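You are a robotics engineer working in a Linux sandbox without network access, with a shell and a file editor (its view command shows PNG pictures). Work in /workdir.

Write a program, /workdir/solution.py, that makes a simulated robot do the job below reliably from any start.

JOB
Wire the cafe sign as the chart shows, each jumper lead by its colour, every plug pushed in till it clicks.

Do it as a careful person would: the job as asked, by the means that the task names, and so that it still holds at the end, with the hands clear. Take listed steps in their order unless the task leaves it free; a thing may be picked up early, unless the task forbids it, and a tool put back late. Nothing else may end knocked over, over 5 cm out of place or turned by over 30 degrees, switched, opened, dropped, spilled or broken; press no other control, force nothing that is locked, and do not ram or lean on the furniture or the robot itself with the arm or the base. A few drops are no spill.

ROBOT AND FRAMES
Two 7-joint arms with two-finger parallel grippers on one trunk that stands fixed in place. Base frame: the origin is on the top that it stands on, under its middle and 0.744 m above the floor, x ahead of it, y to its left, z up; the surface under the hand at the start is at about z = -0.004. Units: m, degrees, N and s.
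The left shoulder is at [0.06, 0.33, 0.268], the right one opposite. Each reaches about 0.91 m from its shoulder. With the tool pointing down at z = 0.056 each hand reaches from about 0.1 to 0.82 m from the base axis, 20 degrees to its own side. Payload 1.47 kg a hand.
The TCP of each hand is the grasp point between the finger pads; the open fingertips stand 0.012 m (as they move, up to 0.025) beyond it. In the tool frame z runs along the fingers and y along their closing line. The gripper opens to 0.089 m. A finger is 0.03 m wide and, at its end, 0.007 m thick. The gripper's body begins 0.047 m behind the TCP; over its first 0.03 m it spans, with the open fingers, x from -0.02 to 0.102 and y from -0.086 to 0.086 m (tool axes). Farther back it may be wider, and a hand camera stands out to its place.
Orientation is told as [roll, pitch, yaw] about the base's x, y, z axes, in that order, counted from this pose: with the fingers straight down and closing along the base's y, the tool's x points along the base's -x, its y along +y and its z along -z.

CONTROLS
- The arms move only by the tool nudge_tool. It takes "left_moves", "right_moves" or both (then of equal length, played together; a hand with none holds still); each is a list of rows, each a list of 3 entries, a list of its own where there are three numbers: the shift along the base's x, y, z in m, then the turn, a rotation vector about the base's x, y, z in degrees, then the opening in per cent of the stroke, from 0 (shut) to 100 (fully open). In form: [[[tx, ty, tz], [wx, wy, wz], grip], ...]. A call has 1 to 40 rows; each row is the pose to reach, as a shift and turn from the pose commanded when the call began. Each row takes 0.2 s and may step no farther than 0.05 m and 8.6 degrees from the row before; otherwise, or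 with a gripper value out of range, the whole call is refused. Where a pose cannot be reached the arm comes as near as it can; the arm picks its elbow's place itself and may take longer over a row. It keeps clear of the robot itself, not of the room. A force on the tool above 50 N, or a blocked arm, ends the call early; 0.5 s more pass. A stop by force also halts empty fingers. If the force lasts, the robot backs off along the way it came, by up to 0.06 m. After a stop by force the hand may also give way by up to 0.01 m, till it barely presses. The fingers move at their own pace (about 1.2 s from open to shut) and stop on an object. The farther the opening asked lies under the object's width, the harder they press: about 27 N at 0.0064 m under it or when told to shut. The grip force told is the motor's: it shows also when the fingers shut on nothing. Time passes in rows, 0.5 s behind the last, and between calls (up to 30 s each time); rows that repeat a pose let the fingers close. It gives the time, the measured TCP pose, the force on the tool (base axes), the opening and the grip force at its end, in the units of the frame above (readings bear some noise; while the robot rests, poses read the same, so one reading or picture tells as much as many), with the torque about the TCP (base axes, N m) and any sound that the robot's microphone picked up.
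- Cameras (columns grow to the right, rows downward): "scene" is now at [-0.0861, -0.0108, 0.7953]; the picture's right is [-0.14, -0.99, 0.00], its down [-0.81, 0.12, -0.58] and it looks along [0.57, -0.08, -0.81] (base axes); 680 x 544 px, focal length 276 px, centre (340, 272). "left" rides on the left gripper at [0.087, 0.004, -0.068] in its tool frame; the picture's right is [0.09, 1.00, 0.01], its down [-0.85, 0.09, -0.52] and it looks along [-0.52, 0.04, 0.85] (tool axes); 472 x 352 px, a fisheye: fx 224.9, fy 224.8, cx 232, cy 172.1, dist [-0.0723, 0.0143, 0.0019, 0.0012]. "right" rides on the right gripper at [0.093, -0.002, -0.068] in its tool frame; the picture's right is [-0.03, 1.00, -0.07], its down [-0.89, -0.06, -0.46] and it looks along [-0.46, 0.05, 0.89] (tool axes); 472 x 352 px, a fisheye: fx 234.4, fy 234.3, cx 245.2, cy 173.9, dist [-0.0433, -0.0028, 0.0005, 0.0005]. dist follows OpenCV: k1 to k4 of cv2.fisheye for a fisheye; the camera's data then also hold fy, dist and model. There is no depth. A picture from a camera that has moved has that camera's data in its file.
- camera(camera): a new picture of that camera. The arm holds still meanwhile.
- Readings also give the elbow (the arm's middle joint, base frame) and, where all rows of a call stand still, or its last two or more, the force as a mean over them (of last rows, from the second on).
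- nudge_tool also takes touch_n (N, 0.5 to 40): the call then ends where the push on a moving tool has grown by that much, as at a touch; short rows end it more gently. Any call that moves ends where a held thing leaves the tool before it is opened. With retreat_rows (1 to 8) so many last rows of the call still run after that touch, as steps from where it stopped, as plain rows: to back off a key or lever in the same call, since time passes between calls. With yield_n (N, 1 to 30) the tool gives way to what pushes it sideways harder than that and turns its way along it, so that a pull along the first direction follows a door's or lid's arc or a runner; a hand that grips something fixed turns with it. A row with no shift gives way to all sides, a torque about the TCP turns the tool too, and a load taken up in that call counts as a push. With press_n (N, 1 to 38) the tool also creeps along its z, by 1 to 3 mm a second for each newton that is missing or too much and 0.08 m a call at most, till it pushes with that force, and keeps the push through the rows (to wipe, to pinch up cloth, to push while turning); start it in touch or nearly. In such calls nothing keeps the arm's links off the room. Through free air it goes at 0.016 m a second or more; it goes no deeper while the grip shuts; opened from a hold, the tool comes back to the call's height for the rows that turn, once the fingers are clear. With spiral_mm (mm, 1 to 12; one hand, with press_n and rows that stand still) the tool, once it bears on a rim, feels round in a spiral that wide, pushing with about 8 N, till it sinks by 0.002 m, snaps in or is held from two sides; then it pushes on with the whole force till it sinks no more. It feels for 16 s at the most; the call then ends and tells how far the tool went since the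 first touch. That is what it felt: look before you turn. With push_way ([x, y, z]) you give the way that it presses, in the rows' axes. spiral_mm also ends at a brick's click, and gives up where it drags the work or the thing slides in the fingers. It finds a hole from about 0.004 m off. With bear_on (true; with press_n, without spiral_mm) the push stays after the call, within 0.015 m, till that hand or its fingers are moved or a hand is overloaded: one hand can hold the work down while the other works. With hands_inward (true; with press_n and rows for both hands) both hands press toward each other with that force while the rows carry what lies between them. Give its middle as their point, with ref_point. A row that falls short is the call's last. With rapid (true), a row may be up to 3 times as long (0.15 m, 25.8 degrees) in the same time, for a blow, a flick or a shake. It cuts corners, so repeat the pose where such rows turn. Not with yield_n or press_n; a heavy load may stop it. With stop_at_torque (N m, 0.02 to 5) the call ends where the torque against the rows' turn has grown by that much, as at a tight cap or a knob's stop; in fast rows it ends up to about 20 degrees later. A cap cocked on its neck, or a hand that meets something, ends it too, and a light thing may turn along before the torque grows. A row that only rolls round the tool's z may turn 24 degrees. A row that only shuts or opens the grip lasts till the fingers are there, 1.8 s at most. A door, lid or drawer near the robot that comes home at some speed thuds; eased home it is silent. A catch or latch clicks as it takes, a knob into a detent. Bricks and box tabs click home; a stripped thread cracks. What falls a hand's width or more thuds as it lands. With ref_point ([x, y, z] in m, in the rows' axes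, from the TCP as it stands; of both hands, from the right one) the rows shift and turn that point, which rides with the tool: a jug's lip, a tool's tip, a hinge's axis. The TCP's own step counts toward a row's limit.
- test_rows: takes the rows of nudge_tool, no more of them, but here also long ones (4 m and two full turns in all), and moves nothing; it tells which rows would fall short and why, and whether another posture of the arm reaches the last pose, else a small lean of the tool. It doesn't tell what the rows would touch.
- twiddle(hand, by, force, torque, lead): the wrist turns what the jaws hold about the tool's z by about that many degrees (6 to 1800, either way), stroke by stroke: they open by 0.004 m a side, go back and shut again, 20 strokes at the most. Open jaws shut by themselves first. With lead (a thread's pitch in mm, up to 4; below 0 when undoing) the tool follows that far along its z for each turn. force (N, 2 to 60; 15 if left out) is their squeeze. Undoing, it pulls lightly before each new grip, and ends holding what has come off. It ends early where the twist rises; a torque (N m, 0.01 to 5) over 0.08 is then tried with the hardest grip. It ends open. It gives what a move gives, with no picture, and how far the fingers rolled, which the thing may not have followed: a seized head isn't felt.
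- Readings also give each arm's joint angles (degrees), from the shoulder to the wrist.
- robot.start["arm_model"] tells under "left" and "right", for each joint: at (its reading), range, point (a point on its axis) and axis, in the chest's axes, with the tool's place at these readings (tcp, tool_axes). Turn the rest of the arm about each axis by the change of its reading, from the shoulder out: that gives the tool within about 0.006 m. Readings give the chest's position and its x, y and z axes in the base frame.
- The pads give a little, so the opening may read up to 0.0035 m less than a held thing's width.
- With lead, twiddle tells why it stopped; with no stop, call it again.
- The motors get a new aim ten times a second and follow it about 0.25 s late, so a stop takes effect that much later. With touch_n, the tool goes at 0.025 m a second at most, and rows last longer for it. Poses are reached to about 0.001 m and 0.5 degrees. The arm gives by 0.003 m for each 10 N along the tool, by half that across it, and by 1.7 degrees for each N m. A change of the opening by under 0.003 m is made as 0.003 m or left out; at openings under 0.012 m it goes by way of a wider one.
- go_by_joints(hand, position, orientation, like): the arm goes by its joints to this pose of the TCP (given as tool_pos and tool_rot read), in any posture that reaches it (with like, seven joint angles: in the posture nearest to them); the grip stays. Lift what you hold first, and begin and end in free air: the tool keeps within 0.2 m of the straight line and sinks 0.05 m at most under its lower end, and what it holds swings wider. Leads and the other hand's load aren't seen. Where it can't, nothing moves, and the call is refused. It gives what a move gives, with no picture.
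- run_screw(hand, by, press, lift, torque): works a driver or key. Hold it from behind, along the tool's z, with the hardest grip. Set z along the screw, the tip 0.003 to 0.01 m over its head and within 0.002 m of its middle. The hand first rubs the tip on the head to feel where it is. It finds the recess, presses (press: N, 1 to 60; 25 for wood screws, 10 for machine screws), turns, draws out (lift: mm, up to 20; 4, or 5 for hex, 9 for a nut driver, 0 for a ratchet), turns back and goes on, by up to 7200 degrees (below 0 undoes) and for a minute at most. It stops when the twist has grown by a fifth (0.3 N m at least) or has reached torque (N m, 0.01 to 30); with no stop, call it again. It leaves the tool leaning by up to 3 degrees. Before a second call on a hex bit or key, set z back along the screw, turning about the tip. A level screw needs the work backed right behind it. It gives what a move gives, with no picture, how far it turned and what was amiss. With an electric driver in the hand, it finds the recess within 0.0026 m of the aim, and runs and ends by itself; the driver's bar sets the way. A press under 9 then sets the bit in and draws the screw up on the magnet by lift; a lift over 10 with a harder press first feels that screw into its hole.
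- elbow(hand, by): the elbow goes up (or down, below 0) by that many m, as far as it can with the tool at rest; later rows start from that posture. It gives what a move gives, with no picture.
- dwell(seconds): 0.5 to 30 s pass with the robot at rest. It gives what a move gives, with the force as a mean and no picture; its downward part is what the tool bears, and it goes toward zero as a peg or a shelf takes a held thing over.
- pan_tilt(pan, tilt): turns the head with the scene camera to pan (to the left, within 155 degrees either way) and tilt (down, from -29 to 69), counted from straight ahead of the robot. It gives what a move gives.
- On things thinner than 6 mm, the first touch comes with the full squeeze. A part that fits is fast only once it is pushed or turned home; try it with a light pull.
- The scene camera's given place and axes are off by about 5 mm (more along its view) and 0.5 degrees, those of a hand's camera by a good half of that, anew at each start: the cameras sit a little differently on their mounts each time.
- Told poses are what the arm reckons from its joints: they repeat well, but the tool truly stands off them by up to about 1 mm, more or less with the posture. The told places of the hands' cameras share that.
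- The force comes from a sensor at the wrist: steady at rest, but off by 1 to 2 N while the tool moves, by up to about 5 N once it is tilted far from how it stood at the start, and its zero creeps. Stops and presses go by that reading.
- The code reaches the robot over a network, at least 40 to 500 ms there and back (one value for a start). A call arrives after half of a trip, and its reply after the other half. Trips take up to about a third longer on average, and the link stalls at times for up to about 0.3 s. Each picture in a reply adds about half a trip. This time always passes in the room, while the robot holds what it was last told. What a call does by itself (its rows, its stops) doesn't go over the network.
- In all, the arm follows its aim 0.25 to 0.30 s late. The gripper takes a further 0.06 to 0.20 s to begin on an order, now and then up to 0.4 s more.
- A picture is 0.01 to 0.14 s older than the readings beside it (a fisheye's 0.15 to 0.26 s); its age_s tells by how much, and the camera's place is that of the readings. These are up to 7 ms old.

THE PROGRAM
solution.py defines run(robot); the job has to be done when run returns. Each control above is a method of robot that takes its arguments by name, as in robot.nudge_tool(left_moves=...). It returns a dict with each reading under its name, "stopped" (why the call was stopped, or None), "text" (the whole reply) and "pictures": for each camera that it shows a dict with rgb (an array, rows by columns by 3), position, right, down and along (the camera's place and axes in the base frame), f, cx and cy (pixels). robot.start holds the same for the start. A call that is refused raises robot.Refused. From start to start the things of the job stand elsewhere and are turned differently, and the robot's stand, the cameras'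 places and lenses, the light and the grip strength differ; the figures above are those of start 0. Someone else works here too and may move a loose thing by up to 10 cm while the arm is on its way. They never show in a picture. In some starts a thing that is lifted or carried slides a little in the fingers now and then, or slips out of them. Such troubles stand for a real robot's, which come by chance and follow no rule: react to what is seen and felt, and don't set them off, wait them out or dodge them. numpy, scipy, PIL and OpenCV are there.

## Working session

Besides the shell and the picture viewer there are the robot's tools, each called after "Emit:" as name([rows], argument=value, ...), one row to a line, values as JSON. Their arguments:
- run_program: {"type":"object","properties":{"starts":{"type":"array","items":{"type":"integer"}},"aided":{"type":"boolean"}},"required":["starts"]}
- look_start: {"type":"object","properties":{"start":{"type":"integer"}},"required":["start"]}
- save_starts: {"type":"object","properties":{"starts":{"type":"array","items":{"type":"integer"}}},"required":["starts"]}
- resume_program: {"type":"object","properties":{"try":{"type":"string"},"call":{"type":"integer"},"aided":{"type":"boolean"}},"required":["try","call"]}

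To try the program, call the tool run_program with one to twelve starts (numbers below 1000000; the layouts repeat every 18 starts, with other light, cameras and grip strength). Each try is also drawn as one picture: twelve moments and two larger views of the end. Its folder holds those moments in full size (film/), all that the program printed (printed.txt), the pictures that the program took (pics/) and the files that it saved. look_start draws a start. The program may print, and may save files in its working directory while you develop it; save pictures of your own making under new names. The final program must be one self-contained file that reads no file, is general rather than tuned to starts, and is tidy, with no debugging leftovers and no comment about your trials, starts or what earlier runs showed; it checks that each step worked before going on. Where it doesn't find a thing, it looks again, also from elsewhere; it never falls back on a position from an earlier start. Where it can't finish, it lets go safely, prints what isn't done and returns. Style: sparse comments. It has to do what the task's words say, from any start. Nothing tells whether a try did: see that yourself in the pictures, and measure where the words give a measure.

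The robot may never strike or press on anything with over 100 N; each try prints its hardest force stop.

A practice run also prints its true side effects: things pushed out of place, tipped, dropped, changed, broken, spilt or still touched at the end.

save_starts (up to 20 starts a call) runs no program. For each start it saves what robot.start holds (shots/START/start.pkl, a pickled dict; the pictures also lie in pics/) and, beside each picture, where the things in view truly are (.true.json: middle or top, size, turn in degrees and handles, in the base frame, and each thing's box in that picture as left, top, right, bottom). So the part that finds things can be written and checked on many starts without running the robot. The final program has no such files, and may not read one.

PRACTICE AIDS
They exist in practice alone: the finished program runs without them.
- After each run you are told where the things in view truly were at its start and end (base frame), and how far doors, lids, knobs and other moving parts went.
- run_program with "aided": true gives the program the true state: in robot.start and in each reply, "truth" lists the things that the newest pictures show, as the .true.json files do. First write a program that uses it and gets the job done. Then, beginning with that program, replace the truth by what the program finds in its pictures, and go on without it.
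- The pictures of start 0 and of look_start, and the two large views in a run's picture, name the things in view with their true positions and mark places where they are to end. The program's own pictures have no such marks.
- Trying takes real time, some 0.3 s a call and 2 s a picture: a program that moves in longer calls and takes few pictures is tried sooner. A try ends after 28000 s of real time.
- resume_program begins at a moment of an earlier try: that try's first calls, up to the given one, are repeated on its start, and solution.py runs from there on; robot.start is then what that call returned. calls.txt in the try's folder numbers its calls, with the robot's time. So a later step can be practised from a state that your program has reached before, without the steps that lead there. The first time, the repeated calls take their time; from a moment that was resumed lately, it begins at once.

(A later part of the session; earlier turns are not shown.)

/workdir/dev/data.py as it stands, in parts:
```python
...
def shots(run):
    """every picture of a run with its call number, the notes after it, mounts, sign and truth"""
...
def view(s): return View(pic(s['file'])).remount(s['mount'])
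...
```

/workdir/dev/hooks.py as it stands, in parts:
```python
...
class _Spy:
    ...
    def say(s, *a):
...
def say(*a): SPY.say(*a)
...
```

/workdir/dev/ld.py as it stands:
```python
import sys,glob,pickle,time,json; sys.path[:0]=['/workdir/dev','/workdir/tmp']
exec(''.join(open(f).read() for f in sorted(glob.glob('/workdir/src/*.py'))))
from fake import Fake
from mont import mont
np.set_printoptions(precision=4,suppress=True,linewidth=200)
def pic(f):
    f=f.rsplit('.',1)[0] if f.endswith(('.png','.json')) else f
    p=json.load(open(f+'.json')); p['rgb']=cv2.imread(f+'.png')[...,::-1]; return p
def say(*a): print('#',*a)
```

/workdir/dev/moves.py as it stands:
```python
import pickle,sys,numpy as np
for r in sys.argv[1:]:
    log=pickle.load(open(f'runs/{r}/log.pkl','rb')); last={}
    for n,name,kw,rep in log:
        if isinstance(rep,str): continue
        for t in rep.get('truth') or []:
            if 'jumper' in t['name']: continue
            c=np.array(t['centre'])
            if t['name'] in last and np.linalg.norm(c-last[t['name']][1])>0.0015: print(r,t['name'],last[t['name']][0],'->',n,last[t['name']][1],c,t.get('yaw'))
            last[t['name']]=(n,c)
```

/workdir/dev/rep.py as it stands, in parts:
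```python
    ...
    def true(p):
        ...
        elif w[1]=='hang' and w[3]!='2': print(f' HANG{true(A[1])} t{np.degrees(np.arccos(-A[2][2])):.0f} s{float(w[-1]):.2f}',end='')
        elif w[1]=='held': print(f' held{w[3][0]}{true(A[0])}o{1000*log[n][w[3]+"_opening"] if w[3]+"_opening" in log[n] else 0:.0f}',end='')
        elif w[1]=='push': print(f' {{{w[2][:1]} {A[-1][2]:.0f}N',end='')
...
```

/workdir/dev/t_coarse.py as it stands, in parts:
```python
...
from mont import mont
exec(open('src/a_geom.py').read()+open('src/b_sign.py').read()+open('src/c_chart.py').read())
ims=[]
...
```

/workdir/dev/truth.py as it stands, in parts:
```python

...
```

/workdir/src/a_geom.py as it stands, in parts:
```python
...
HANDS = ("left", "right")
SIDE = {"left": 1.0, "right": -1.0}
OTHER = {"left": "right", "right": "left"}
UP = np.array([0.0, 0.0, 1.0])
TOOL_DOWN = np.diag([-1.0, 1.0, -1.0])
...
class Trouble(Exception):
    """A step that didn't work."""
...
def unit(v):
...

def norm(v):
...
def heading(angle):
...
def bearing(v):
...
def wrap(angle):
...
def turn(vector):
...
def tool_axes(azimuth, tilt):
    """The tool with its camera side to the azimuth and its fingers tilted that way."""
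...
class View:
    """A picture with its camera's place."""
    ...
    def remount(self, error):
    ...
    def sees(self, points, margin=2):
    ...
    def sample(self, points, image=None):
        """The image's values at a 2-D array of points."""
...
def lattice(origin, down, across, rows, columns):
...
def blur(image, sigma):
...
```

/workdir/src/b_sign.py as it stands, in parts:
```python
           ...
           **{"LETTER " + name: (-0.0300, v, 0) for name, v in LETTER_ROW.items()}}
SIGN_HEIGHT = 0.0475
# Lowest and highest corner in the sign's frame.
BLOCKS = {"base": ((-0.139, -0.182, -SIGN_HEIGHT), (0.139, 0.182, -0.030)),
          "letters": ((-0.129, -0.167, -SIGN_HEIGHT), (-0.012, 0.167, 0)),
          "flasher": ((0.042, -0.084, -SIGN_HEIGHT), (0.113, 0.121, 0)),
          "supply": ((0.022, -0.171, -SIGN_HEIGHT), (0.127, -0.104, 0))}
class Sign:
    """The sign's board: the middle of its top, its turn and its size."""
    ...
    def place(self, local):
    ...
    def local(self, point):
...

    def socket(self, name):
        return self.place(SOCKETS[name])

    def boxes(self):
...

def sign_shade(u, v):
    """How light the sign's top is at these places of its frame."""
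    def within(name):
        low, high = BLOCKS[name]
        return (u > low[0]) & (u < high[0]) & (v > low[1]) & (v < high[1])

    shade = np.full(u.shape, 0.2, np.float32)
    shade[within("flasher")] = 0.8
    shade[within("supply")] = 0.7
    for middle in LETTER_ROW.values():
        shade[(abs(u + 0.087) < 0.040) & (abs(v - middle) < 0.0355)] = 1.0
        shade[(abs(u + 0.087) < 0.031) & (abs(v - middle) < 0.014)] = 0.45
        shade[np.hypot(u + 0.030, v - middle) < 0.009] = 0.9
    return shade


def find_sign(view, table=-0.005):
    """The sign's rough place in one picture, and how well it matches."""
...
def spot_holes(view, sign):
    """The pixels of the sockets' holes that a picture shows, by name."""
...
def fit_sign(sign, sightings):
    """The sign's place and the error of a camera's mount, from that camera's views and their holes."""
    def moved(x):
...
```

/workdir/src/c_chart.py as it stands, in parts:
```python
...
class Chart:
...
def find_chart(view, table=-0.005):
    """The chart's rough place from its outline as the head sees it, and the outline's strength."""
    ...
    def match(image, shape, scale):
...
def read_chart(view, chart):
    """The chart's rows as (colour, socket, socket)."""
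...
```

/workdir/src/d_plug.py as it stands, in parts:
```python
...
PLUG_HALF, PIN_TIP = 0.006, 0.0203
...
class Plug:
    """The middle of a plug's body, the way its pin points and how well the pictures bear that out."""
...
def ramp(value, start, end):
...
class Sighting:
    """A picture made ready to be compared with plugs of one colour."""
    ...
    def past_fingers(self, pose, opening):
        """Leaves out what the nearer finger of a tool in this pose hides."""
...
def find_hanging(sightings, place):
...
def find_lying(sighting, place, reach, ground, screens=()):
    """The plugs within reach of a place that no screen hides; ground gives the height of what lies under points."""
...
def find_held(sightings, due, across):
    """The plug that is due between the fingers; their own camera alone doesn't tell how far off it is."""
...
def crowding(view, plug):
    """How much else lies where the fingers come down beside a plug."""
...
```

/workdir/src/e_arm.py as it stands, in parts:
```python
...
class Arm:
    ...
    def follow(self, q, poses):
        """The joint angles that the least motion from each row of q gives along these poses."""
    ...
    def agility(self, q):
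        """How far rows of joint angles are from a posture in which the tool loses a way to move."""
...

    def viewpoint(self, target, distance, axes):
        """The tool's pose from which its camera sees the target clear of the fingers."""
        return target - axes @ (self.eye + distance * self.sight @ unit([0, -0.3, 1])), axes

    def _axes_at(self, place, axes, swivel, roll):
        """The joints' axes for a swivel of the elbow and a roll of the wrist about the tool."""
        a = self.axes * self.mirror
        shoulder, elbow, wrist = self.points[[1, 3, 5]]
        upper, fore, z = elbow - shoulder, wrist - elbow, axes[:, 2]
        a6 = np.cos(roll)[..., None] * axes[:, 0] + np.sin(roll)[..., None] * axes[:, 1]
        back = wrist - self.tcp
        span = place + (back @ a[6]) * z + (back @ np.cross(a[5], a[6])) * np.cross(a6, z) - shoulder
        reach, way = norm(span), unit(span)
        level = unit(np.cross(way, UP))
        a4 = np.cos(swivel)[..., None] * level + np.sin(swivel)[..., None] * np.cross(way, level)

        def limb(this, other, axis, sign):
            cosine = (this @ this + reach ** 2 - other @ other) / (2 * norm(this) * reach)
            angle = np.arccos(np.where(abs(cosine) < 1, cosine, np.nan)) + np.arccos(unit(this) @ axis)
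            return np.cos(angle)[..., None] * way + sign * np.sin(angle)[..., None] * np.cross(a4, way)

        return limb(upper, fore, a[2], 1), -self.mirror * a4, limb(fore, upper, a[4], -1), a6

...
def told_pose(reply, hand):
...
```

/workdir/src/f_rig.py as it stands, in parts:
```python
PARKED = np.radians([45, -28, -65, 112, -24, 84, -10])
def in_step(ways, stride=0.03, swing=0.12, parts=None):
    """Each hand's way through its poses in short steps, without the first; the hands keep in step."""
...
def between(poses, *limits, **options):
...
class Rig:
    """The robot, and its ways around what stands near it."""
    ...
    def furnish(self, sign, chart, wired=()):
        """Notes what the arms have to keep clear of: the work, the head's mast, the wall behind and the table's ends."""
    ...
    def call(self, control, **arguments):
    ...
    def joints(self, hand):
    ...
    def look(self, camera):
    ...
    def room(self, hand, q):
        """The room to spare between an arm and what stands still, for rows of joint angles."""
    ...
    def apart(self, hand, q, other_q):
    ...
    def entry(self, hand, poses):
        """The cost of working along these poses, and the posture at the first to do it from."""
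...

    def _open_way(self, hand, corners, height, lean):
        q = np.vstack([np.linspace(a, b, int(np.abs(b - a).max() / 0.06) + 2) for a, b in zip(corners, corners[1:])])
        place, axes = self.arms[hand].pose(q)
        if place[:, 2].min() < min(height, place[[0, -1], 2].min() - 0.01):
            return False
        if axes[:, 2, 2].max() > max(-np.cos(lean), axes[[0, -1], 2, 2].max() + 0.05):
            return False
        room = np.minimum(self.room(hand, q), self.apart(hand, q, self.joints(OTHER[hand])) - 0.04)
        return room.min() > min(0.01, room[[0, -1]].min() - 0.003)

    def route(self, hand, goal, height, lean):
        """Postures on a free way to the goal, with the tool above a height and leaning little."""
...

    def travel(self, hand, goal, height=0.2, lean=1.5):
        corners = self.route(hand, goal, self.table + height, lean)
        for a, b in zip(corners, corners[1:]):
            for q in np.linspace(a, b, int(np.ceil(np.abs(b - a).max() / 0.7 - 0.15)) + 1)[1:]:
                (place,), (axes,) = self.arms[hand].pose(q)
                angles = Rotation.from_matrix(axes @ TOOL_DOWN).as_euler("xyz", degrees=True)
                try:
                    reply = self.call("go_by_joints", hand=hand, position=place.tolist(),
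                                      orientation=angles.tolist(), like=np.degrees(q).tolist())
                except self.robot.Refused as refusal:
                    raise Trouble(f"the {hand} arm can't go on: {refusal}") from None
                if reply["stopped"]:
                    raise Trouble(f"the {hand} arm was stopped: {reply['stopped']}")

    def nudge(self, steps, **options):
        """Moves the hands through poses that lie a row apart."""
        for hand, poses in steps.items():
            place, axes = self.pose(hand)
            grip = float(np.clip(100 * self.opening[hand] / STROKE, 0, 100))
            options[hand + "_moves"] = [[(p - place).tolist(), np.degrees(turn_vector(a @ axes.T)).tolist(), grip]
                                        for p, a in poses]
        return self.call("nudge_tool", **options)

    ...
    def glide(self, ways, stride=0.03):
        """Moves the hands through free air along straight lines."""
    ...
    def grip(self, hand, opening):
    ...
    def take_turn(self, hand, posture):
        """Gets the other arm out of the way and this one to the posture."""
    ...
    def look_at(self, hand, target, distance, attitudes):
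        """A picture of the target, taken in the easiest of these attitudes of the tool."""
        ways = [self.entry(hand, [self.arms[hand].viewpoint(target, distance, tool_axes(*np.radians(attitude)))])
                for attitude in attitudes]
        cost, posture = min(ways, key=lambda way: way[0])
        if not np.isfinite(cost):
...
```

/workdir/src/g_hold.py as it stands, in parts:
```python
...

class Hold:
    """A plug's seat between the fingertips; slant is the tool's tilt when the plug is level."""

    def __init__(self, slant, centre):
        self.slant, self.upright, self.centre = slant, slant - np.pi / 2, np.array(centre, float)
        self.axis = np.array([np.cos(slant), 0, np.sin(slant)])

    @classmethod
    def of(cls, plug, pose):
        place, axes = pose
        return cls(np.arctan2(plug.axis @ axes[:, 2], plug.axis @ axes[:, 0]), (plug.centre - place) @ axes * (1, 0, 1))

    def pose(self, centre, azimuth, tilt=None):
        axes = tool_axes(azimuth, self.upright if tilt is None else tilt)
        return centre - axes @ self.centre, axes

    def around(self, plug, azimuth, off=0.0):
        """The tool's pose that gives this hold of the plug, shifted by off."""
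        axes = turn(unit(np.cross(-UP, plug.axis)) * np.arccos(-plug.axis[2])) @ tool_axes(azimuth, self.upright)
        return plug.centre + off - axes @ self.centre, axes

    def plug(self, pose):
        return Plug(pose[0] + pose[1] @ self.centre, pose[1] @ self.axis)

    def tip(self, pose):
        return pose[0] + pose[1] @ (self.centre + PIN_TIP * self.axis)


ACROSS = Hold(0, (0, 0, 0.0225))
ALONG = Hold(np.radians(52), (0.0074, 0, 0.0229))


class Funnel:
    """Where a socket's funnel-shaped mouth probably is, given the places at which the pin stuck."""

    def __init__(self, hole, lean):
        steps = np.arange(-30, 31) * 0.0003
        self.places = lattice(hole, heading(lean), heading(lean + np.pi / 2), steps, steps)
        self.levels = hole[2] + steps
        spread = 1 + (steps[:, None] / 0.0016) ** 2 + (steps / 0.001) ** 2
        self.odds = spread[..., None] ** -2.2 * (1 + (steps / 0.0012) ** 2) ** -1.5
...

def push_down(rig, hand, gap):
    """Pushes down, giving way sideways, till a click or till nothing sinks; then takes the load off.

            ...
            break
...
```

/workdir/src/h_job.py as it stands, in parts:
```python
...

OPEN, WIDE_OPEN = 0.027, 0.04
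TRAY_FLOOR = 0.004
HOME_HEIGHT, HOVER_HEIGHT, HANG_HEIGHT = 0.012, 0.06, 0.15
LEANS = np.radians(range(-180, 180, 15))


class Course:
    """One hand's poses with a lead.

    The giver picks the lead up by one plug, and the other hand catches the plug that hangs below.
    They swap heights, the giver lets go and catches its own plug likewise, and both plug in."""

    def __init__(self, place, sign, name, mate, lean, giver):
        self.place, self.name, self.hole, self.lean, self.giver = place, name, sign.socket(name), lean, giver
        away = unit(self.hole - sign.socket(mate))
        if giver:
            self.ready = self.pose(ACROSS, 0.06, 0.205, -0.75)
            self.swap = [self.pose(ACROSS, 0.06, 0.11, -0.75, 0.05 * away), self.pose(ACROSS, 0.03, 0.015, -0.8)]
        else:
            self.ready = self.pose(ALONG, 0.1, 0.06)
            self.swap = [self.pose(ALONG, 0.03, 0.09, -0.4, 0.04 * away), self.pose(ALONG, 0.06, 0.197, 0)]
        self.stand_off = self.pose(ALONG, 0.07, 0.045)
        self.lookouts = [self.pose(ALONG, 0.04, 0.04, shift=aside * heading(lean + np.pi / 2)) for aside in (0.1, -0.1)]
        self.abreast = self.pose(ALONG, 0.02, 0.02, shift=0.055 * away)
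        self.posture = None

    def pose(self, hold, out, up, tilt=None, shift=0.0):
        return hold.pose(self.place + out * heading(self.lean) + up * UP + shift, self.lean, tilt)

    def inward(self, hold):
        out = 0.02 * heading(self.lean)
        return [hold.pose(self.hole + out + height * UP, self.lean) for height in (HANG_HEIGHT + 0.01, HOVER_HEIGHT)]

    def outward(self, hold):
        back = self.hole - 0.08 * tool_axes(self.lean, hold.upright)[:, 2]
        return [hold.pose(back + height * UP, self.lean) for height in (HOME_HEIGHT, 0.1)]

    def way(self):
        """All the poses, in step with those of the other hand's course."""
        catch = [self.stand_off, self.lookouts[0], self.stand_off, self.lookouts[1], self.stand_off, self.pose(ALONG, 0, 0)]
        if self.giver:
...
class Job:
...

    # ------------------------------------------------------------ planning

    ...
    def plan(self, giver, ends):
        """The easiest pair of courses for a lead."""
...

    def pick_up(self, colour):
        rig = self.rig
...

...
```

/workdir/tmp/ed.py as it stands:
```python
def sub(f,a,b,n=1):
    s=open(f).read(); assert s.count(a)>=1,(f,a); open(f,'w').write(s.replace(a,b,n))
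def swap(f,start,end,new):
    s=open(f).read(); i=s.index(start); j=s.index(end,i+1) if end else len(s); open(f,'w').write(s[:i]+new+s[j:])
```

View /workdir/tmp/a.png

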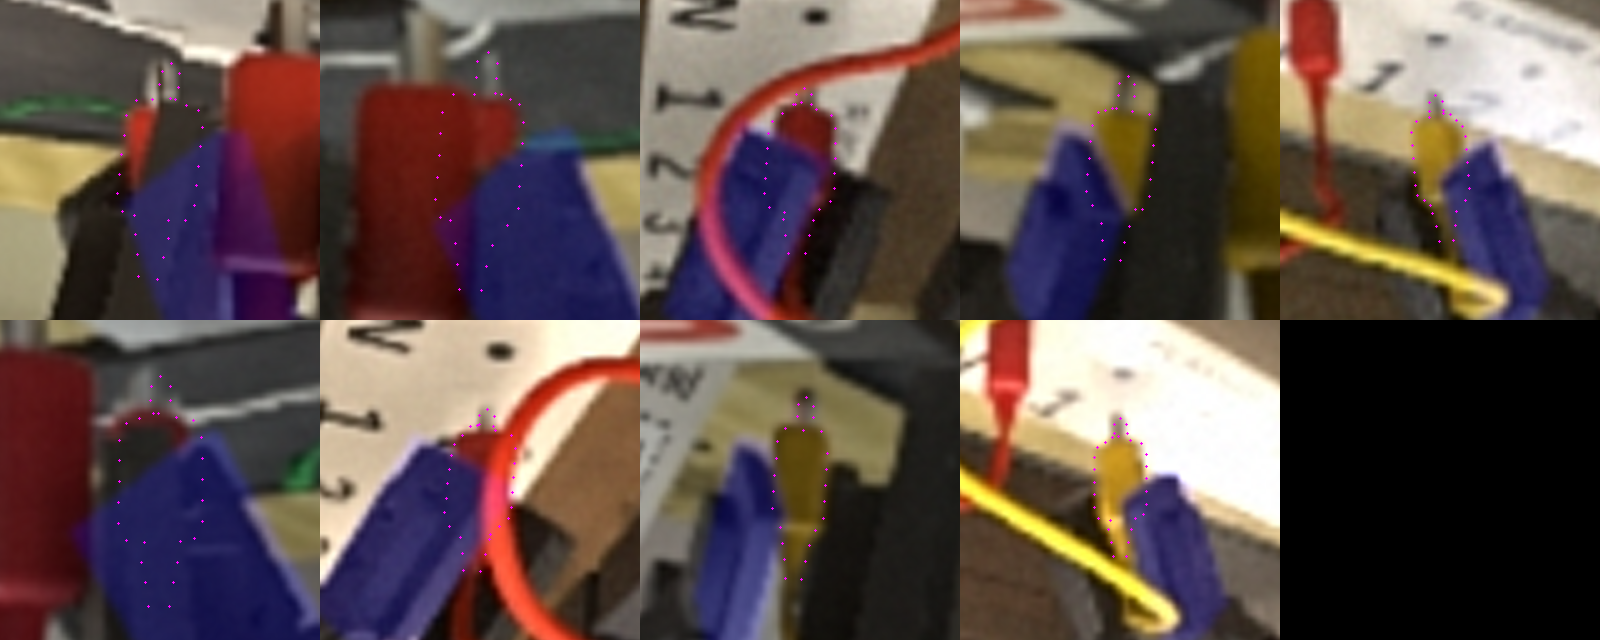

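```bash
cd /workdir && cat >> src/b_sign.py <<'E'


class Face:
    """The print on the sign's top, by which the sign is known again when plugs hide its holes."""

    def __init__(self, views, sign):
        shades, seen = zip(*(self.flatten(view, sign, 0) for view in views))
        u, v = np.mgrid[-150:150, -192:192] / 1000 + 0.0005
        self.tops = np.float32(sum(within(name, u, v, 0.002) for name in ("letters", "flasher", "supply")))
        shades = np.ma.array([shade - shade[(self.tops * part) > 0].mean() for shade, part in zip(shades, seen)])
        shades[np.array(seen) == 0] = np.ma.masked
        self.shade = np.float32(np.ma.median(shades, 0).filled(0))

    @staticmethod
    def flatten(view, sign, reach):
        """A picture of the plane of the sign's top with a pixel for each millimetre, and what of it is in view."""
        u, v = np.mgrid[-150 - reach:150 + reach, -192 - reach:192 + reach] / 1000 + 0.0005
        grid = sign.place(np.dstack([u, v, 0 * u]))
        return np.log(view.sample(grid).min(-1) + 25), np.float32(view.sees(grid, 6))

    def locate(self, sightings, step, reach, angles):
        """How far the sign has shifted and turned, in its own frame, from where it is due in each view; and the match."""
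        def shrunk(image):
            return cv2.resize(image, None, fx=1 / step, fy=1 / step, interpolation=cv2.INTER_AREA)

        def relief(shade, part):
            shade, part = shrunk(shade), shrunk(part)
            return np.clip(blur(shade, 0.9) - blur(shade, 3), -0.15, 0.15) * part, part

        def overlap(image, pattern):
            return cv2.matchTemplate(image, pattern, cv2.TM_CCORR)

        pictures = [relief(*self.flatten(view, sign, reach)) for view, sign in sightings]
        total, squares, seen = np.sum([(picture, picture ** 2, part) for picture, part in pictures], 0)
        own, matches = relief(self.shade, self.tops), []
        for angle in angles:
            size = own[0].shape[::-1]
            matrix = cv2.getRotationMatrix2D(((size[0] - 1) / 2, (size[1] - 1) / 2), angle, 1)
            pattern, tops = (cv2.warpAffine(layer, matrix, size) for layer in own)
            matches.append(overlap(total, pattern) / np.sqrt((overlap(squares, tops) + 5) * (overlap(seen, pattern ** 2) + 5)))
        matches = np.array(matches)
        peaks = ndimage.label(matches > 0.9 * matches.max(), np.ones((3, 3, 3)))[0]
        k, i, j = ndimage.center_of_mass((matches - 0.9 * matches.max()) * (peaks == peaks.flat[matches.argmax()]))
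        shift = np.array([step * i - reach, step * j - reach, 0]) / 1000
        return shift, np.radians(np.interp(k, range(len(angles)), angles)), matches.max()
E
python3 - <<'E'
exec(open('tmp/ed.py').read())
f='src/b_sign.py'
sub(f,'''    def within(name):
        low, high = BLOCKS[name]
        return (u > low[0]) & (u < high[0]) & (v > low[1]) & (v < high[1])

''','')
sub(f,'def sign_shade','''def within(name, u, v, margin=0.0):
    low, high = BLOCKS[name]
    return (u > low[0] + margin) & (u < high[0] - margin) & (v > low[1] + margin) & (v < high[1] - margin)


def sign_shade''')
sub(f,'within("flasher")','within("flasher", u, v)'); sub(f,'within("supply")','within("supply", u, v)')
sub(f,'''    def socket(self''','''    def moved(self, shift, angle):
        return Sign(self.place(shift), self.yaw + angle, self.scale)

    def socket(self''')
E
cat > dev/t_face.py <<'E'
exec(open('/workdir/dev/data.py').read())
rng=np.random.default_rng(0)
for run in sys.argv[1:]:
    S=shots(run); R=[s for s in S if s['hand']=='right'][:5]; face=Face([view(s) for s in R],R[0]['sign']); print(run)
    cv2.imwrite('tmp/a.png',cv2.resize((face.shade*face.tops*80+128).clip(0,255),None,fx=2,fy=2))
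    sc=View(pic(run+'/pics/000_scene.png')); sg=find_sign(sc)[0]
    sh,a,m=face.locate([(sc,sg)],3,132,np.arange(-30,31,1.5)); sg=sg.moved(sh,a); sh2,a2,m2=face.locate([(sc,sg)],1,6,np.arange(-2,2.1,.25))
    print('scene',(1000*sh[:2]).round(1),f'{np.degrees(a):.1f} {m:.2f}',(1000*sh2[:2]).round(1),f'{m2:.2f}')
    for s in S:
        if s['notes'] and s['notes'][0].startswith('held'):
            v=view(s); true=s['sign']; wrong=true.moved([*rng.uniform(-.07,.07,2),0],rng.uniform(-.3,.3)); t0=time.time()
            sh,a,m=face.locate([(v,wrong)],3,132,np.arange(-30,31,1.5)); sg=wrong.moved(sh,a)
            sh,a,m2=face.locate([(v,sg)],1,6,np.arange(-2,2.1,.25)); sg=sg.moved(sh,a)
            p=told_pose(s['state'],s['hand'])[0]; loc=true.local(p)*(1,1,0)
            print(f"{s['hand'][0]}{100*(p[2]-true.origin[2]):.0f} {m:.2f} {m2:.2f}",(1000*(sg.place(loc)-true.place(loc))[:2]).round(1),end='; ')
    print(f'{time.time()-t0:.1f}s')
E
python3 dev/t_face.py runs/018_start{0,13,15}
```

```text
runs/018_start0
scene [1.  0.3] 0.9 0.81 [ 0.  -0.3] 0.74
l17 0.83 0.88 [ 0.1 -0.2]; r18 0.88 0.94 [-0.4 -0.2]; r6 0.54 0.45 [ 1.4 -1.5]; l6 0.79 0.79 [ 1.2 -0.1]; 0.5s
runs/018_start13
scene [1.2 1.5] -0.0 0.56 [1.1 0.9] 0.27
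l18 0.87 0.92 [0.9 0.1]; r18 0.88 0.91 [-0.2 -0.9]; r6 0.63 0.54 [ 0.1 -2.1]; l6 0.79 0.66 [1.7 0.6]; r18 0.82 0.84 [-0.6  0.3]; l18 0.78 0.83 [0.8 0.3]; r6 0.77 0.67 [-1.3  0.4]; l6 0.72 0.56 [1.9 1.6]; l18 0.67 0.77 [0.6 0.8]; r19 0.73 0.77 [-0.2  0.8]; r6 0.69 0.67 [-1.2  1.2]; l6 0.61 0.49 [1.5 1.9]; r16 0.66 0.69 [-0.3  1.5]; l18 0.76 0.77 [0.5 0.3]; r6 0.71 0.63 [-1.   1.8]; l6 0.47 0.33 [ 9.  83.4]; 0.5s
runs/018_start15
scene [0.1 1.5] 0.9 0.73 [0.2 0.5] 0.51
l18 0.82 0.85 [-0.1  0.5]; r18 0.85 0.91 [-0.8  0.1]; r6 0.69 0.59 [ 0.5 -0.6]; l6 0.79 0.75 [0.9 1.3]; r18 0.72 0.72 [-0.1  0.2]; l18 0.81 0.82 [0.1 1.4]; r6 0.68 0.67 [ 0.2 -0.1]; l6 0.70 0.61 [1.5 2.8]; l17 0.75 0.73 [0.2 1. ]; r18 0.78 0.78 [-0.4 -0. ]; r6 0.71 0.68 [-0.9  0.4]; l6 0.64 0.56 [0.8 1.4]; 0.5s[ WARN:0@0.589] global loadsave.cpp:1063 imwrite_ Unsupported depth image for selected encoder is fallbacked to CV_8U.
```

View /workdir/tmp/a.png

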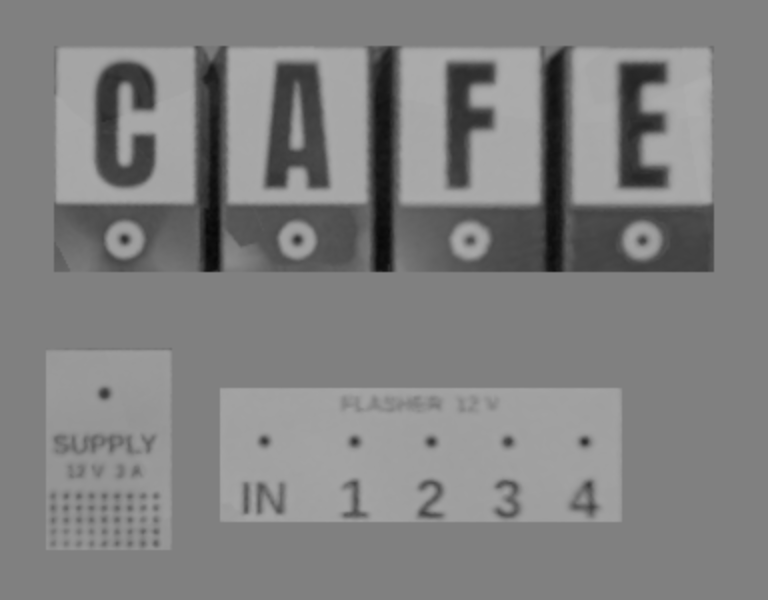

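```bash
cd /workdir && sed -i 's/>0.0015/>0.0005/' dev/moves.py && python3 dev/moves.py 018_start13 018_start15 018_start0 014_start1 013_start14 | cut -c1-100 | head -30
```

```text
018_start15 cafe sign board 297 -> 298 [ 0.502 -0.031  0.014] [ 0.504 -0.019  0.014] 85.0
014_start1 cafe sign board 474 -> 475 [ 0.484 -0.034  0.016] [ 0.485 -0.034  0.016] 96.0
014_start1 cafe sign board 478 -> 479 [ 0.485 -0.034  0.016] [ 0.484 -0.034  0.016] 96.0
014_start1 cafe sign board 521 -> 522 [ 0.484 -0.034  0.016] [ 0.485 -0.034  0.016] 96.0
```

```bash
cd /workdir && python3 - <<'E'
exec(open('tmp/ed.py').read())
sub('src/b_sign.py','np.dstack([u, v, 0 * u])','np.dstack([u, v, np.full_like(u, PRINT_LEVEL)])')
sub('src/b_sign.py','SIGN_HEIGHT = 0.0475','SIGN_HEIGHT, PRINT_LEVEL = 0.0475, -0.0006')
f='src/e_arm.py'
swap(f,'    def viewpoint','    def _axes_at','''    def viewpoint(self, target, distance, azimuth, tilt):
        """The tool's pose from which its camera sees the target clear of the fingers, along a line with this tilt."""
        line = self.sight @ unit([0, -0.3, 1])
        axes = tool_axes(azimuth, tilt - np.arctan2(line[0], line[2]))
        return target - axes @ (self.eye + distance * line), axes

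''')
f='src/f_rig.py'
sub(f,'''    def _open_way(self''','''    def can_glide(self, ways):
        """Whether the hands can go through these poses from where they are."""
        steps = in_step({hand: [self.pose(hand)] * 2 + way for hand, way in ways.items()})
        trails = {hand: self.joints(hand)[None] for hand in HANDS}
        spare = []
        for hand, poses in steps.items():
            arm = self.arms[hand]
            q = trails[hand] = arm.follow(trails[hand], poses)[:, 0]
            spare += [self.room(hand, q), arm.agility(q) - 0.03, np.minimum(q - arm.low, arm.high - q).min(1) - 0.06]
        spare.append(self.apart("left", trails["left"], trails["right"]) - 0.015)
        return all(values.min() > min(values[0], 0) - 0.002 for values in spare)

    def _open_way(self''')
swap(f,'    def travel(self','    def nudge(self','''    def travel(self, hand, goal, height=0.2, lean=1.5):
        corners = self.route(hand, goal, self.table + height, lean)
        for a, b in zip(corners, corners[1:]):
            for q in np.linspace(a, b, int(np.ceil(np.abs(b - a).max() / 0.7 - 0.15)) + 1)[1:]:
                places, axes = self.arms[hand].pose(np.linspace(self.joints(hand), q, 5)[1:])
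                angles = Rotation.from_matrix(axes[-1] @ TOOL_DOWN).as_euler("xyz", degrees=True)
                try:
                    stopped = self.call("go_by_joints", hand=hand, position=places[-1].tolist(),
                                        orientation=angles.tolist(), like=np.degrees(q).tolist())["stopped"]
                except self.robot.Refused:
                    stopped = self.glide({hand: list(zip(places, axes))})
                if stopped:
                    raise Trouble(f"the {hand} arm was stopped: {stopped}")

''')
sub(f,'viewpoint(target, distance, tool_axes(*np.radians(attitude)))','viewpoint(target, distance, *np.radians(attitude))')
f='src/g_hold.py'
swap(f,'class Hold','def push_down','''class Hold:
    """A plug's seat between the fingertips: its middle and its axis in the tool's frame."""

    def __init__(self, centre, axis):
        self.centre, self.axis = np.array(centre, float), unit(axis)
        self.upright = -np.arctan2(axis[0], axis[2])

    @classmethod
    def of(cls, plug, pose):
        return cls((plug.centre - pose[0]) @ pose[1], plug.axis @ pose[1])

    def around(self, plug, azimuth, off=0.0):
        """The tool's pose that gives this hold of the plug, shifted by off."""
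        axes = tool_axes(azimuth, self.upright)
        normal = np.cross(axes @ self.axis, plug.axis)
        axes = turn(unit(normal) * np.arctan2(norm(normal), plug.axis @ axes @ self.axis)) @ axes
        return plug.centre + off - axes @ self.centre, axes

    def pose(self, centre, azimuth, tilt=None):
        """The tool's pose with the plug at this place: pin down, unless the tool's tilt is given."""
        if tilt is None:
            return self.around(Plug(centre, -UP), azimuth)
        return centre - tool_axes(azimuth, tilt) @ self.centre, tool_axes(azimuth, tilt)

    def plug(self, pose):
        return Plug(pose[0] + pose[1] @ self.centre, pose[1] @ self.axis)

    def tip(self, pose):
        return pose[0] + pose[1] @ (self.centre + PIN_TIP * self.axis)

    def is_fit(self):
        """Whether the fingers have enough of the plug, and they and the camera stay off the sign when it is home."""
        corner = FINGER_CORNER - self.centre
        return (0.45 < -self.upright < 0.8 and corner @ self.axis < 0.0105
                and corner[0] > 0 and corner[2] > -0.005 * self.axis[2])


FINGER_CORNER = np.array([0.015, 0, 0.025])
ACROSS = Hold((0, 0, 0.0225), (1, 0, 0))
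ALONG = Hold((0.0074, 0, 0.0224), (0.616, 0, 0.788))


class Funnel:
    """Where a socket's funnel-shaped mouth probably is, given the places at which the pin stuck."""

    def __init__(self, hole, lean):
        steps = np.arange(-30, 31) * 0.0003
        self.places = lattice(hole, heading(lean), heading(lean + np.pi / 2), steps, steps)
        self.levels = hole[2] + PRINT_LEVEL + steps
        spread = 1 + (steps[:, None] / 0.003) ** 2 + (steps / 0.0018) ** 2
        self.odds = spread[..., None] ** -2.5 * (1 + (steps / 0.0016) ** 2) ** -2

    def stuck_at(self, tip):
        off = norm((self.places - tip)[..., :2])[..., None]
        due = self.levels - 0.8 * np.maximum(0.003 - off, 0)
        self.odds *= (np.exp(-0.5 * ((tip[2] - due) / 0.0003) ** 2) + 0.002) * np.interp(off, (0.0005, 0.0028), (0.05, 1))

    def aim(self):
        chance = ndimage.gaussian_filter(self.odds.sum(-1), 2)
        x, y, _ = self.places[np.unravel_index(chance.argmax(), chance.shape)]
        return np.array([x, y, self.levels[self.odds.sum((0, 1)).argmax()]])


''')
f='src/h_job.py'
swap(f,'OPEN, WIDE_OPEN','    # ------------------------------------------------------------ planning','''OPEN, WIDE_OPEN = 0.027, 0.04
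TRAY_FLOOR = 0.005
HOME_HEIGHT, CHECK_HEIGHT, WAIT_HEIGHT, HANG_HEIGHT = 0.012, 0.085, 0.13, 0.15
LEANS = np.radians(range(-180, 180, 15))


class Course:
    """One hand's poses with a lead.

    The giver picks the lead up by one plug, and the other hand catches the plug that hangs below.
    They swap heights, the giver lets go and catches its own plug likewise, and both plug in."""

    def __init__(self, place, sign, name, mate, lean, giver):
        self.place, self.name, self.hole, self.lean, self.giver = place, name, sign.socket(name), lean, giver
        away = unit(self.hole - sign.socket(mate))
        self.rise = [self.pose(ALONG, 0.03, 0.09, -0.4, 0.04 * away), self.pose(ALONG, 0.06, 0.197, 0)]
        self.ready, self.swap = self.pose(ALONG, 0.1, 0.06), self.rise
        if giver:
            self.ready = self.pose(ACROSS, 0.06, 0.205, -0.75)
            self.swap = [self.pose(ACROSS, 0.06, 0.11, -0.75, 0.05 * away), self.pose(ACROSS, 0.03, 0.015, -0.8)]
        self.stand_off = self.pose(ALONG, 0.07, 0.045)
        self.lookouts = [self.pose(ALONG, 0.04, 0.04, shift=aside * heading(lean + np.pi / 2)) for aside in (0.1, -0.1)]
        self.abreast = self.pose(ALONG, 0.02, 0.02, shift=0.055 * away)
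        self.posture = None

    def pose(self, hold, out, up, tilt=None, shift=0.0):
        return hold.pose(self.place + out * heading(self.lean) + up * UP + shift, self.lean, tilt)

    def above(self, hold, height, out=0.02):
        return hold.pose(self.hole + out * heading(self.lean) + height * UP, self.lean)

    def outward(self, hold):
        return [self.above(hold, height, 0.05) for height in (0.075, 0.16)]

    def way(self):
        """All the poses, in step with those of the other hand's course."""
        catch = [self.stand_off, self.lookouts[0], self.stand_off, self.lookouts[1], self.stand_off, self.pose(ALONG, 0, 0)]
        if self.giver:
            passing = [self.ready] * len(catch) + self.swap + catch
        else:
            passing = catch + self.swap + self.swap[-1:] * len(catch)
        inward = [self.above(ALONG, WAIT_HEIGHT), self.above(ALONG, HOME_HEIGHT, 0)]
        return [self.ready, *passing, self.abreast, *inward, *self.outward(ALONG)]


class Job:
    def __init__(self, robot):
        self.rig = Rig(robot)
        self.sign = self.chart = self.face = self.colour = self.courses = None
        self.signs, self.holds, self.wiring, self.plugged = {}, {}, [], []

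    def refurnish(self):
        wired = [ends for _, *ends in self.wiring if all(name in self.plugged for name in ends)]
        self.rig.furnish(self.sign, self.chart, wired)

    def survey(self):
        rig = self.rig
        scene = View(rig.state["pictures"]["scene"])
        self.sign, _ = find_sign(scene)
        self.chart, _ = find_chart(scene)
        self.refurnish()
        for hand in HANDS:
            rig.grip(hand, OPEN)
            side, yaw = SIDE[hand], np.degrees(self.sign.yaw)
            sightings = []
            for v, distance, azimuth, tilt in ((-0.07, 0.27, 180, -15), (0.12, 0.27, 180, -15), (0, 0.3, -90, 25),
                                               (0, 0.2, 0, 5), (0.02, 0.27, 90, -35)):
                view = rig.look_at(hand, self.sign.place((0.02, side * v, 0)), distance,
                                   [(yaw + side * azimuth + d, tilt) for d in (-20, 0, 20)])
                holes = spot_holes(view, self.sign)
                if holes:
                    sightings.append((view, holes))
            self.sign, rig.mount[hand], sag = fit_sign(self.sign, sightings)
            say('sign', hand, self.sign.origin, self.sign.yaw, self.sign.scale, rig.mount[hand], sag, [len(h) for _, h in sightings])
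            self.signs[hand] = self.sign
            self.refurnish()
        self.face = Face([view.remount(rig.mount[hand]) for view, _ in sightings], self.sign)
        view = rig.look_at("right", self.chart.place(0, 0.18), 0.28,
                           [(np.degrees(self.chart.yaw) + d, tilt) for d in (-10, 0, 10) for tilt in (-45, -53)])
        self.wiring = read_chart(view, self.chart)
        say(self.wiring)

    def follow_sign(self, views):
        """Whether the sign has been moved; if so, its new place is noted."""
        signs = self.signs
        for step, reach, angles in ((3, 132, np.arange(-30, 31, 1.5)), (1, 6, np.arange(-2, 2.1, 0.25))):
            shift, angle, match = self.face.locate([(views[hand], signs[hand]) for hand in views], step, reach, angles)
            signs = {hand: sign.moved(shift, angle) for hand, sign in signs.items()}
        way = norm(signs["right"].origin - self.sign.origin) + 0.1 * abs(signs["right"].yaw - self.sign.yaw)
        say('follow', match, way)
        if match < 0.45 or way < 0.0025:
            return False
        self.signs, self.sign = signs, signs["right"]
        for course in self.courses.values():
            course.hole = self.sign.socket(course.name)
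        self.refurnish()
        return True

    def ground(self, points):
        return np.full(points.shape[:-1], self.rig.table + TRAY_FLOOR)

    def lying(self, view, place, reach):
        plugs = find_lying(Sighting(view, self.colour), place, reach, self.ground, self.sign.boxes() + self.chart.boxes())
        say('lying', self.colour, reach, [(p.centre.round(4).tolist(), round(float(p.score), 2)) for p in plugs[:4]])
        return [plug for plug in plugs if plug.score > 0.55]

    def search(self):
        """The lead's plugs, each with how crowded it lies."""
        found = []
        for hand in sorted(HANDS, key=lambda hand: (hand == "left") != (self.colour in ("yellow", "blue"))):
            for y in (0.33, 0.47):
                place = np.array([0.44, SIDE[hand] * y, self.rig.table])
                view = self.rig.look_at(hand, place, 0.33, [(SIDE[hand] * azimuth, 0) for azimuth in (75, 90, 105)])
                found += [(plug, crowding(view, plug)) for plug in self.lying(view, place, 0.27)
                          if all(norm(plug.centre - known.centre) > 0.015 for known, _ in found)]
                if len(found) > 1:
                    break
            if found:
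                return sorted(found, key=lambda item: -item[0].score)[:2]
        raise Trouble("the lead can't be found")

''')
swap(f,'    def pick_up',None,'''    def pick_up(self):
        rig = self.rig
        found = self.search()
        top = np.mean([plug.centre for plug, _ in found], 0) * (1, 1, 0) + (rig.table + 0.34) * UP
        options = []
        for (plug, crowded), hand in itertools.product(found, HANDS):
            azimuth = bearing(plug.axis)
            way = [ACROSS.around(plug, azimuth, above * UP) for above in (0.16, 0, 0.08)] + [ACROSS.pose(top, azimuth, -0.2)]
            cost, posture = rig.entry(hand, way)
            options.append((cost + 20 * crowded, hand, plug, way, posture))
        cost, hand, plug, way, posture = min(options, key=lambda option: option[0])
        say('pick', self.colour, hand, plug.centre, np.degrees(bearing(plug.axis)), [round(float(o[0]), 2) for o in options], [round(float(c), 2) for _, c in found])
        if not np.isfinite(cost):
            raise Trouble("no way to the plug")
        rig.take_turn(hand, posture)
        rig.glide({hand: [ACROSS.around(plug, bearing(plug.axis), 0.05 * UP)] * 2})
        plugs = self.lying(rig.look(hand), plug.centre, 0.02)
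        if not plugs:
            raise Trouble("the plug isn't there")
        plug = Plug(plugs[0].centre, plugs[0].axis * (1, 1, 0))
        rig.glide({hand: [ACROSS.around(plug, bearing(plug.axis), 0.014 * UP)]})
        for _ in range(2):
            if not rig.nudge({hand: between([rig.pose(hand), ACROSS.around(plug, bearing(plug.axis))], 0.002)}, touch_n=5)["stopped"]:
                break
        if not self.shut(hand, plug):
            raise Trouble("the fingers missed the plug")
        rig.glide({hand: way[2:]})
        return hand

    def shut(self, hand, plug):
        self.holds[hand] = Hold.of(plug, self.rig.pose(hand))
        self.holds[hand].centre[1] = self.holds[hand].axis[1] = 0
        self.rig.grip(hand, 0)
        return self.has_plug(hand)

    def has_plug(self, hand):
        return 0.009 < self.rig.state[hand + "_opening"] < 0.021

    def twirl(self, hand, angle):
        """Turns the lead that hangs from this hand about the plumb line, as far as there is room."""
        middle, (place, axes) = self.courses[hand].place, self.rig.pose(hand)
        for part in (1, 0.6, -1):
            turns = [turn(k * part * angle * UP) for k in (1 / 3, 2 / 3, 1)]
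            way = [(middle + t @ (place - middle), t @ axes) for t in turns]
            if self.rig.can_glide({hand: way}):
                self.rig.glide({hand: way}, 0.01)
                say('twirl', part * angle)
                return way[-2::-1] + [(place, axes)]
        return []

    def catch(self, hand, twirls=0):
        """Takes the plug that hangs from the other hand."""
        rig, course, back = self.rig, self.courses[hand], []
        out = heading(course.lean)
        for attempt in range(5):
            rig.grip(hand, WIDE_OPEN)
            sightings = []
            for lookout, seconds in zip(course.lookouts, (4, 0.5)):
                rig.glide({hand: [course.stand_off, lookout]})
                rig.call("dwell", seconds=seconds)
                sightings.append(Sighting(rig.look(hand), self.colour))
            plug = find_hanging(sightings, course.place)
            say('hang', self.colour, 2, course.place, plug.centre, plug.axis, plug.score)
            rig.glide({hand: [course.stand_off]})
            # A pin that points toward the hand would bring the hand's back against the cable.
            if plug.score < 0.35 or attempt < twirls + (plug.axis @ out > 0.2):
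                way = self.twirl(OTHER[hand], np.copysign(0.8, wrap(bearing(plug.axis) - course.lean)))
                back = way + back
                if way or plug.score < 0.35:
                    continue
            rig.glide({hand: [ALONG.around(plug, course.lean, 0.03 * out + 0.025 * UP)] * 3})
            plug = find_hanging(sightings + [Sighting(rig.look(hand), self.colour)], plug.centre)
            say('hang', self.colour, 3, course.place, plug.centre, plug.axis, plug.score)
            for _ in range(2):
                rig.glide({hand: [ALONG.around(plug, course.lean)] * 2}, 0.01)
            if self.shut(hand, plug):
                if back:
                    rig.glide({OTHER[hand]: back})
                return
        raise Trouble("the hanging plug can't be caught")

    def side_view(self, hand):
        """A pose from which the other hand's camera sees this hand's plug from the side."""
        rig, other = self.rig, OTHER[hand]
        arm, (_, axes) = rig.arms[other], rig.pose(other)
        plug, across = self.holds[hand].plug(rig.pose(hand)), rig.pose(hand)[1][:, 1]
        options = []
        for radius, angle in itertools.product((0.075, 0.1, 0.125), LEANS):
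            place = plug.centre + radius * heading(angle) + (WAIT_HEIGHT - CHECK_HEIGHT) * UP - axes @ ALONG.centre
            ray = (plug.centre - place) @ axes - arm.eye
            if unit(ray) @ arm.sight[:, 2] > 0.74 and unit(ray) @ unit(ALONG.centre - arm.eye) < 0.92:
                options.append((abs(unit(ray) @ axes.T @ across) * ramp(norm(ray), 0.08, 0.13) / (norm(ray) + 0.1), place))
        for _, place in sorted(options, key=lambda option: -option[0]):
            if rig.can_glide({other: [(place, axes)]}):
                return place, axes
        return rig.pose(other)

    def check(self, hand):
        """Looks at the sign and at the plug's seat in the fingers; tells whether the plug can go in like this."""
        rig, other = self.rig, OTHER[hand]
        for _ in range(3):
            waiting = {other: [self.courses[other].above(self.holds[other], WAIT_HEIGHT)]}
            rig.glide({hand: [self.courses[hand].above(self.holds[hand], CHECK_HEIGHT)], **waiting}, 0.02)
            rig.glide({other: [self.side_view(hand)] * 3})
            views = {camera: rig.look(camera) for camera in (hand, other)}
            rig.glide(waiting)
            if not self.follow_sign(views):
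                break
        pose = rig.pose(hand)
        views[other].eye += self.signs[hand].origin - self.signs[other].origin
        side = Sighting(views[other], self.colour).past_fingers(pose, rig.state[hand + "_opening"])
        due = self.holds[hand].plug(pose)
        plug = find_held([Sighting(views[hand], self.colour), side], due, pose[1][:, 1])
        say('held', self.colour, hand, plug.centre, plug.axis, due.centre, due.axis, plug.score)
        self.holds[hand] = Hold.of(plug, pose)
        return self.has_plug(hand) and self.holds[hand].is_fit()

    def aim(self, hand, target):
        hold = self.holds[hand]
        for _ in range(4):
            self.rig.glide({hand: [hold.pose(target + PIN_TIP * UP, self.courses[hand].lean)] * 3}, 0.012)
            if norm((hold.tip(self.rig.pose(hand)) - target)[:2]) < 0.0005:
                break

    def push_in(self, hand):
        """Feels for the socket's mouth and pushes the plug in; tells whether it clicked."""
        rig, hold, course = self.rig, self.holds[hand], self.courses[hand]
        hole = self.signs[hand].socket(course.name)
        funnel, swerve = Funnel(hole, course.lean), np.zeros(3)
        rig.glide({hand: [course.above(hold, 0.04, 0)]}, 0.02)
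        for _ in range(6):
            self.aim(hand, funnel.aim() - swerve + 0.0025 * UP)
            above = hold.tip(rig.pose(hand))
            clicked, deepest = push_down(rig, hand, 0.0025)
            tip = hold.tip(deepest)
            say('peck', course.name, clicked, (1000 * (funnel.aim() - hole)).round(1), (1000 * (above - hole)).round(1), (1000 * (tip - hole)).round(1))
            if clicked:
                return True
            funnel.stuck_at(tip)
            swerve = (swerve + (tip - above) * (1, 1, 0)) / 2
            rig.shift(hand, (above[2] - tip[2] + 0.002) * UP, 0.003)
        return False

    def plug_in(self, hand):
        rig, other = self.rig, OTHER[hand]
        for _ in range(3):
            if not self.check(hand):
                break
            if self.has_plug(other):
                rig.glide({other: [self.courses[other].above(self.holds[other], CHECK_HEIGHT)]})
            if self.push_in(hand):
                self.plugged.append(self.courses[hand].name)
                rig.grip(hand, OPEN)
                rig.glide({hand: self.courses[hand].outward(self.holds[hand])})
                self.refurnish()
                return True
        return False

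    def catch_anew(self, hand):
        """Lets this hand's plug hang from the other hand, and catches it again."""
        rig, other, courses = self.rig, OTHER[hand], self.courses
        rig.glide({h: [course.above(ALONG, HANG_HEIGHT), course.abreast] for h, course in courses.items()}, 0.02)
        ways = {hand: [courses[hand].abreast, courses[hand].pose(ALONG, 0.01, 0.005)], other: courses[other].rise}
        if not rig.can_glide(ways):
            raise Trouble("no room to hang the lead")
        rig.glide(ways, 0.02)
        self.catch(hand, 1)
        rig.glide({h: [course.abreast] for h, course in courses.items()}, 0.02)

    def wire(self, ends):
        say('colour', self.colour)
        rig = self.rig
        giver = self.pick_up()
        taker, self.courses = OTHER[giver], self.plan(giver, tuple(ends))
        rig.travel(giver, self.courses[giver].posture, 0.4, 1.0)
        rig.travel(taker, self.courses[taker].posture)
        self.catch(taker)
        rig.glide({hand: course.swap for hand, course in self.courses.items()}, 0.02)
        self.catch(giver)
        rig.glide({hand: [course.abreast] for hand, course in self.courses.items()}, 0.02)
        for _ in range(4):
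            if not self.check("left"):
                self.catch_anew("left")
            elif not self.plug_in("right"):
                self.catch_anew("right")
            elif self.plug_in("left"):
                return
            else:
                break
        raise Trouble("no click")

    def work(self):
        self.survey()
        for self.colour, *ends in self.wiring:
            self.wire(ends)
        for hand in HANDS:
            self.rig.travel(hand, PARKED)


def run(robot):
    Job(robot).work()
''')
sub('dev/rep.py','''print(f' held{w[3][0]}{true(A[0])}o{1000*log[n][w[3]+"_opening"] if w[3]+"_opening" in log[n] else 0:.0f}',end='')''',
'''print(f' held{w[3][0]}{true(A[0])}t{np.degrees(np.arccos(min(1,-A[1][2]))):.0f}',end='')
        elif w[1]=='twirl': print(' TWIRL',end='')
        elif w[1]=='follow' and (float(w[2])<0.55 or float(w[3])>0.002): print(' FOLLOW',*w[2:],end='')
        elif 'REFUSED' in l: print(' REFUSED',end=''); n=int(w[1])''')
E
python3 dev/t_face.py runs/018_start13 2>/dev/null; ./build.sh dev/hooks.py
```

```text
runs/018_start13
scene [1.7 1.5] 0.0 0.55 [1.3 1.2] 0.26
l18 0.86 0.92 [ 0.7 -0.4]; r18 0.89 0.92 [-0.2 -0.4]; r6 0.63 0.56 [-0.4 -0.6]; l6 0.80 0.70 [ 0.9 -0.2]; r18 0.83 0.84 [-0.2  0.5]; l18 0.77 0.84 [ 0.6 -0.2]; r6 0.75 0.66 [-0.4  1.6]; l6 0.74 0.60 [0.9 0.5]; l18 0.67 0.76 [0.6 0.4]; r19 0.73 0.77 [0.2 0.5]; r6 0.72 0.66 [-0.3  0.6]; l6 0.65 0.52 [0.7 0.7]; r16 0.66 0.69 [0.2 1. ]; l18 0.78 0.77 [ 0.4 -0.1]; r6 0.71 0.65 [-0.2  0.7]; l6 0.49 0.36 [ 7.5 82.8]; 0.4s
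1449 solution.py
```

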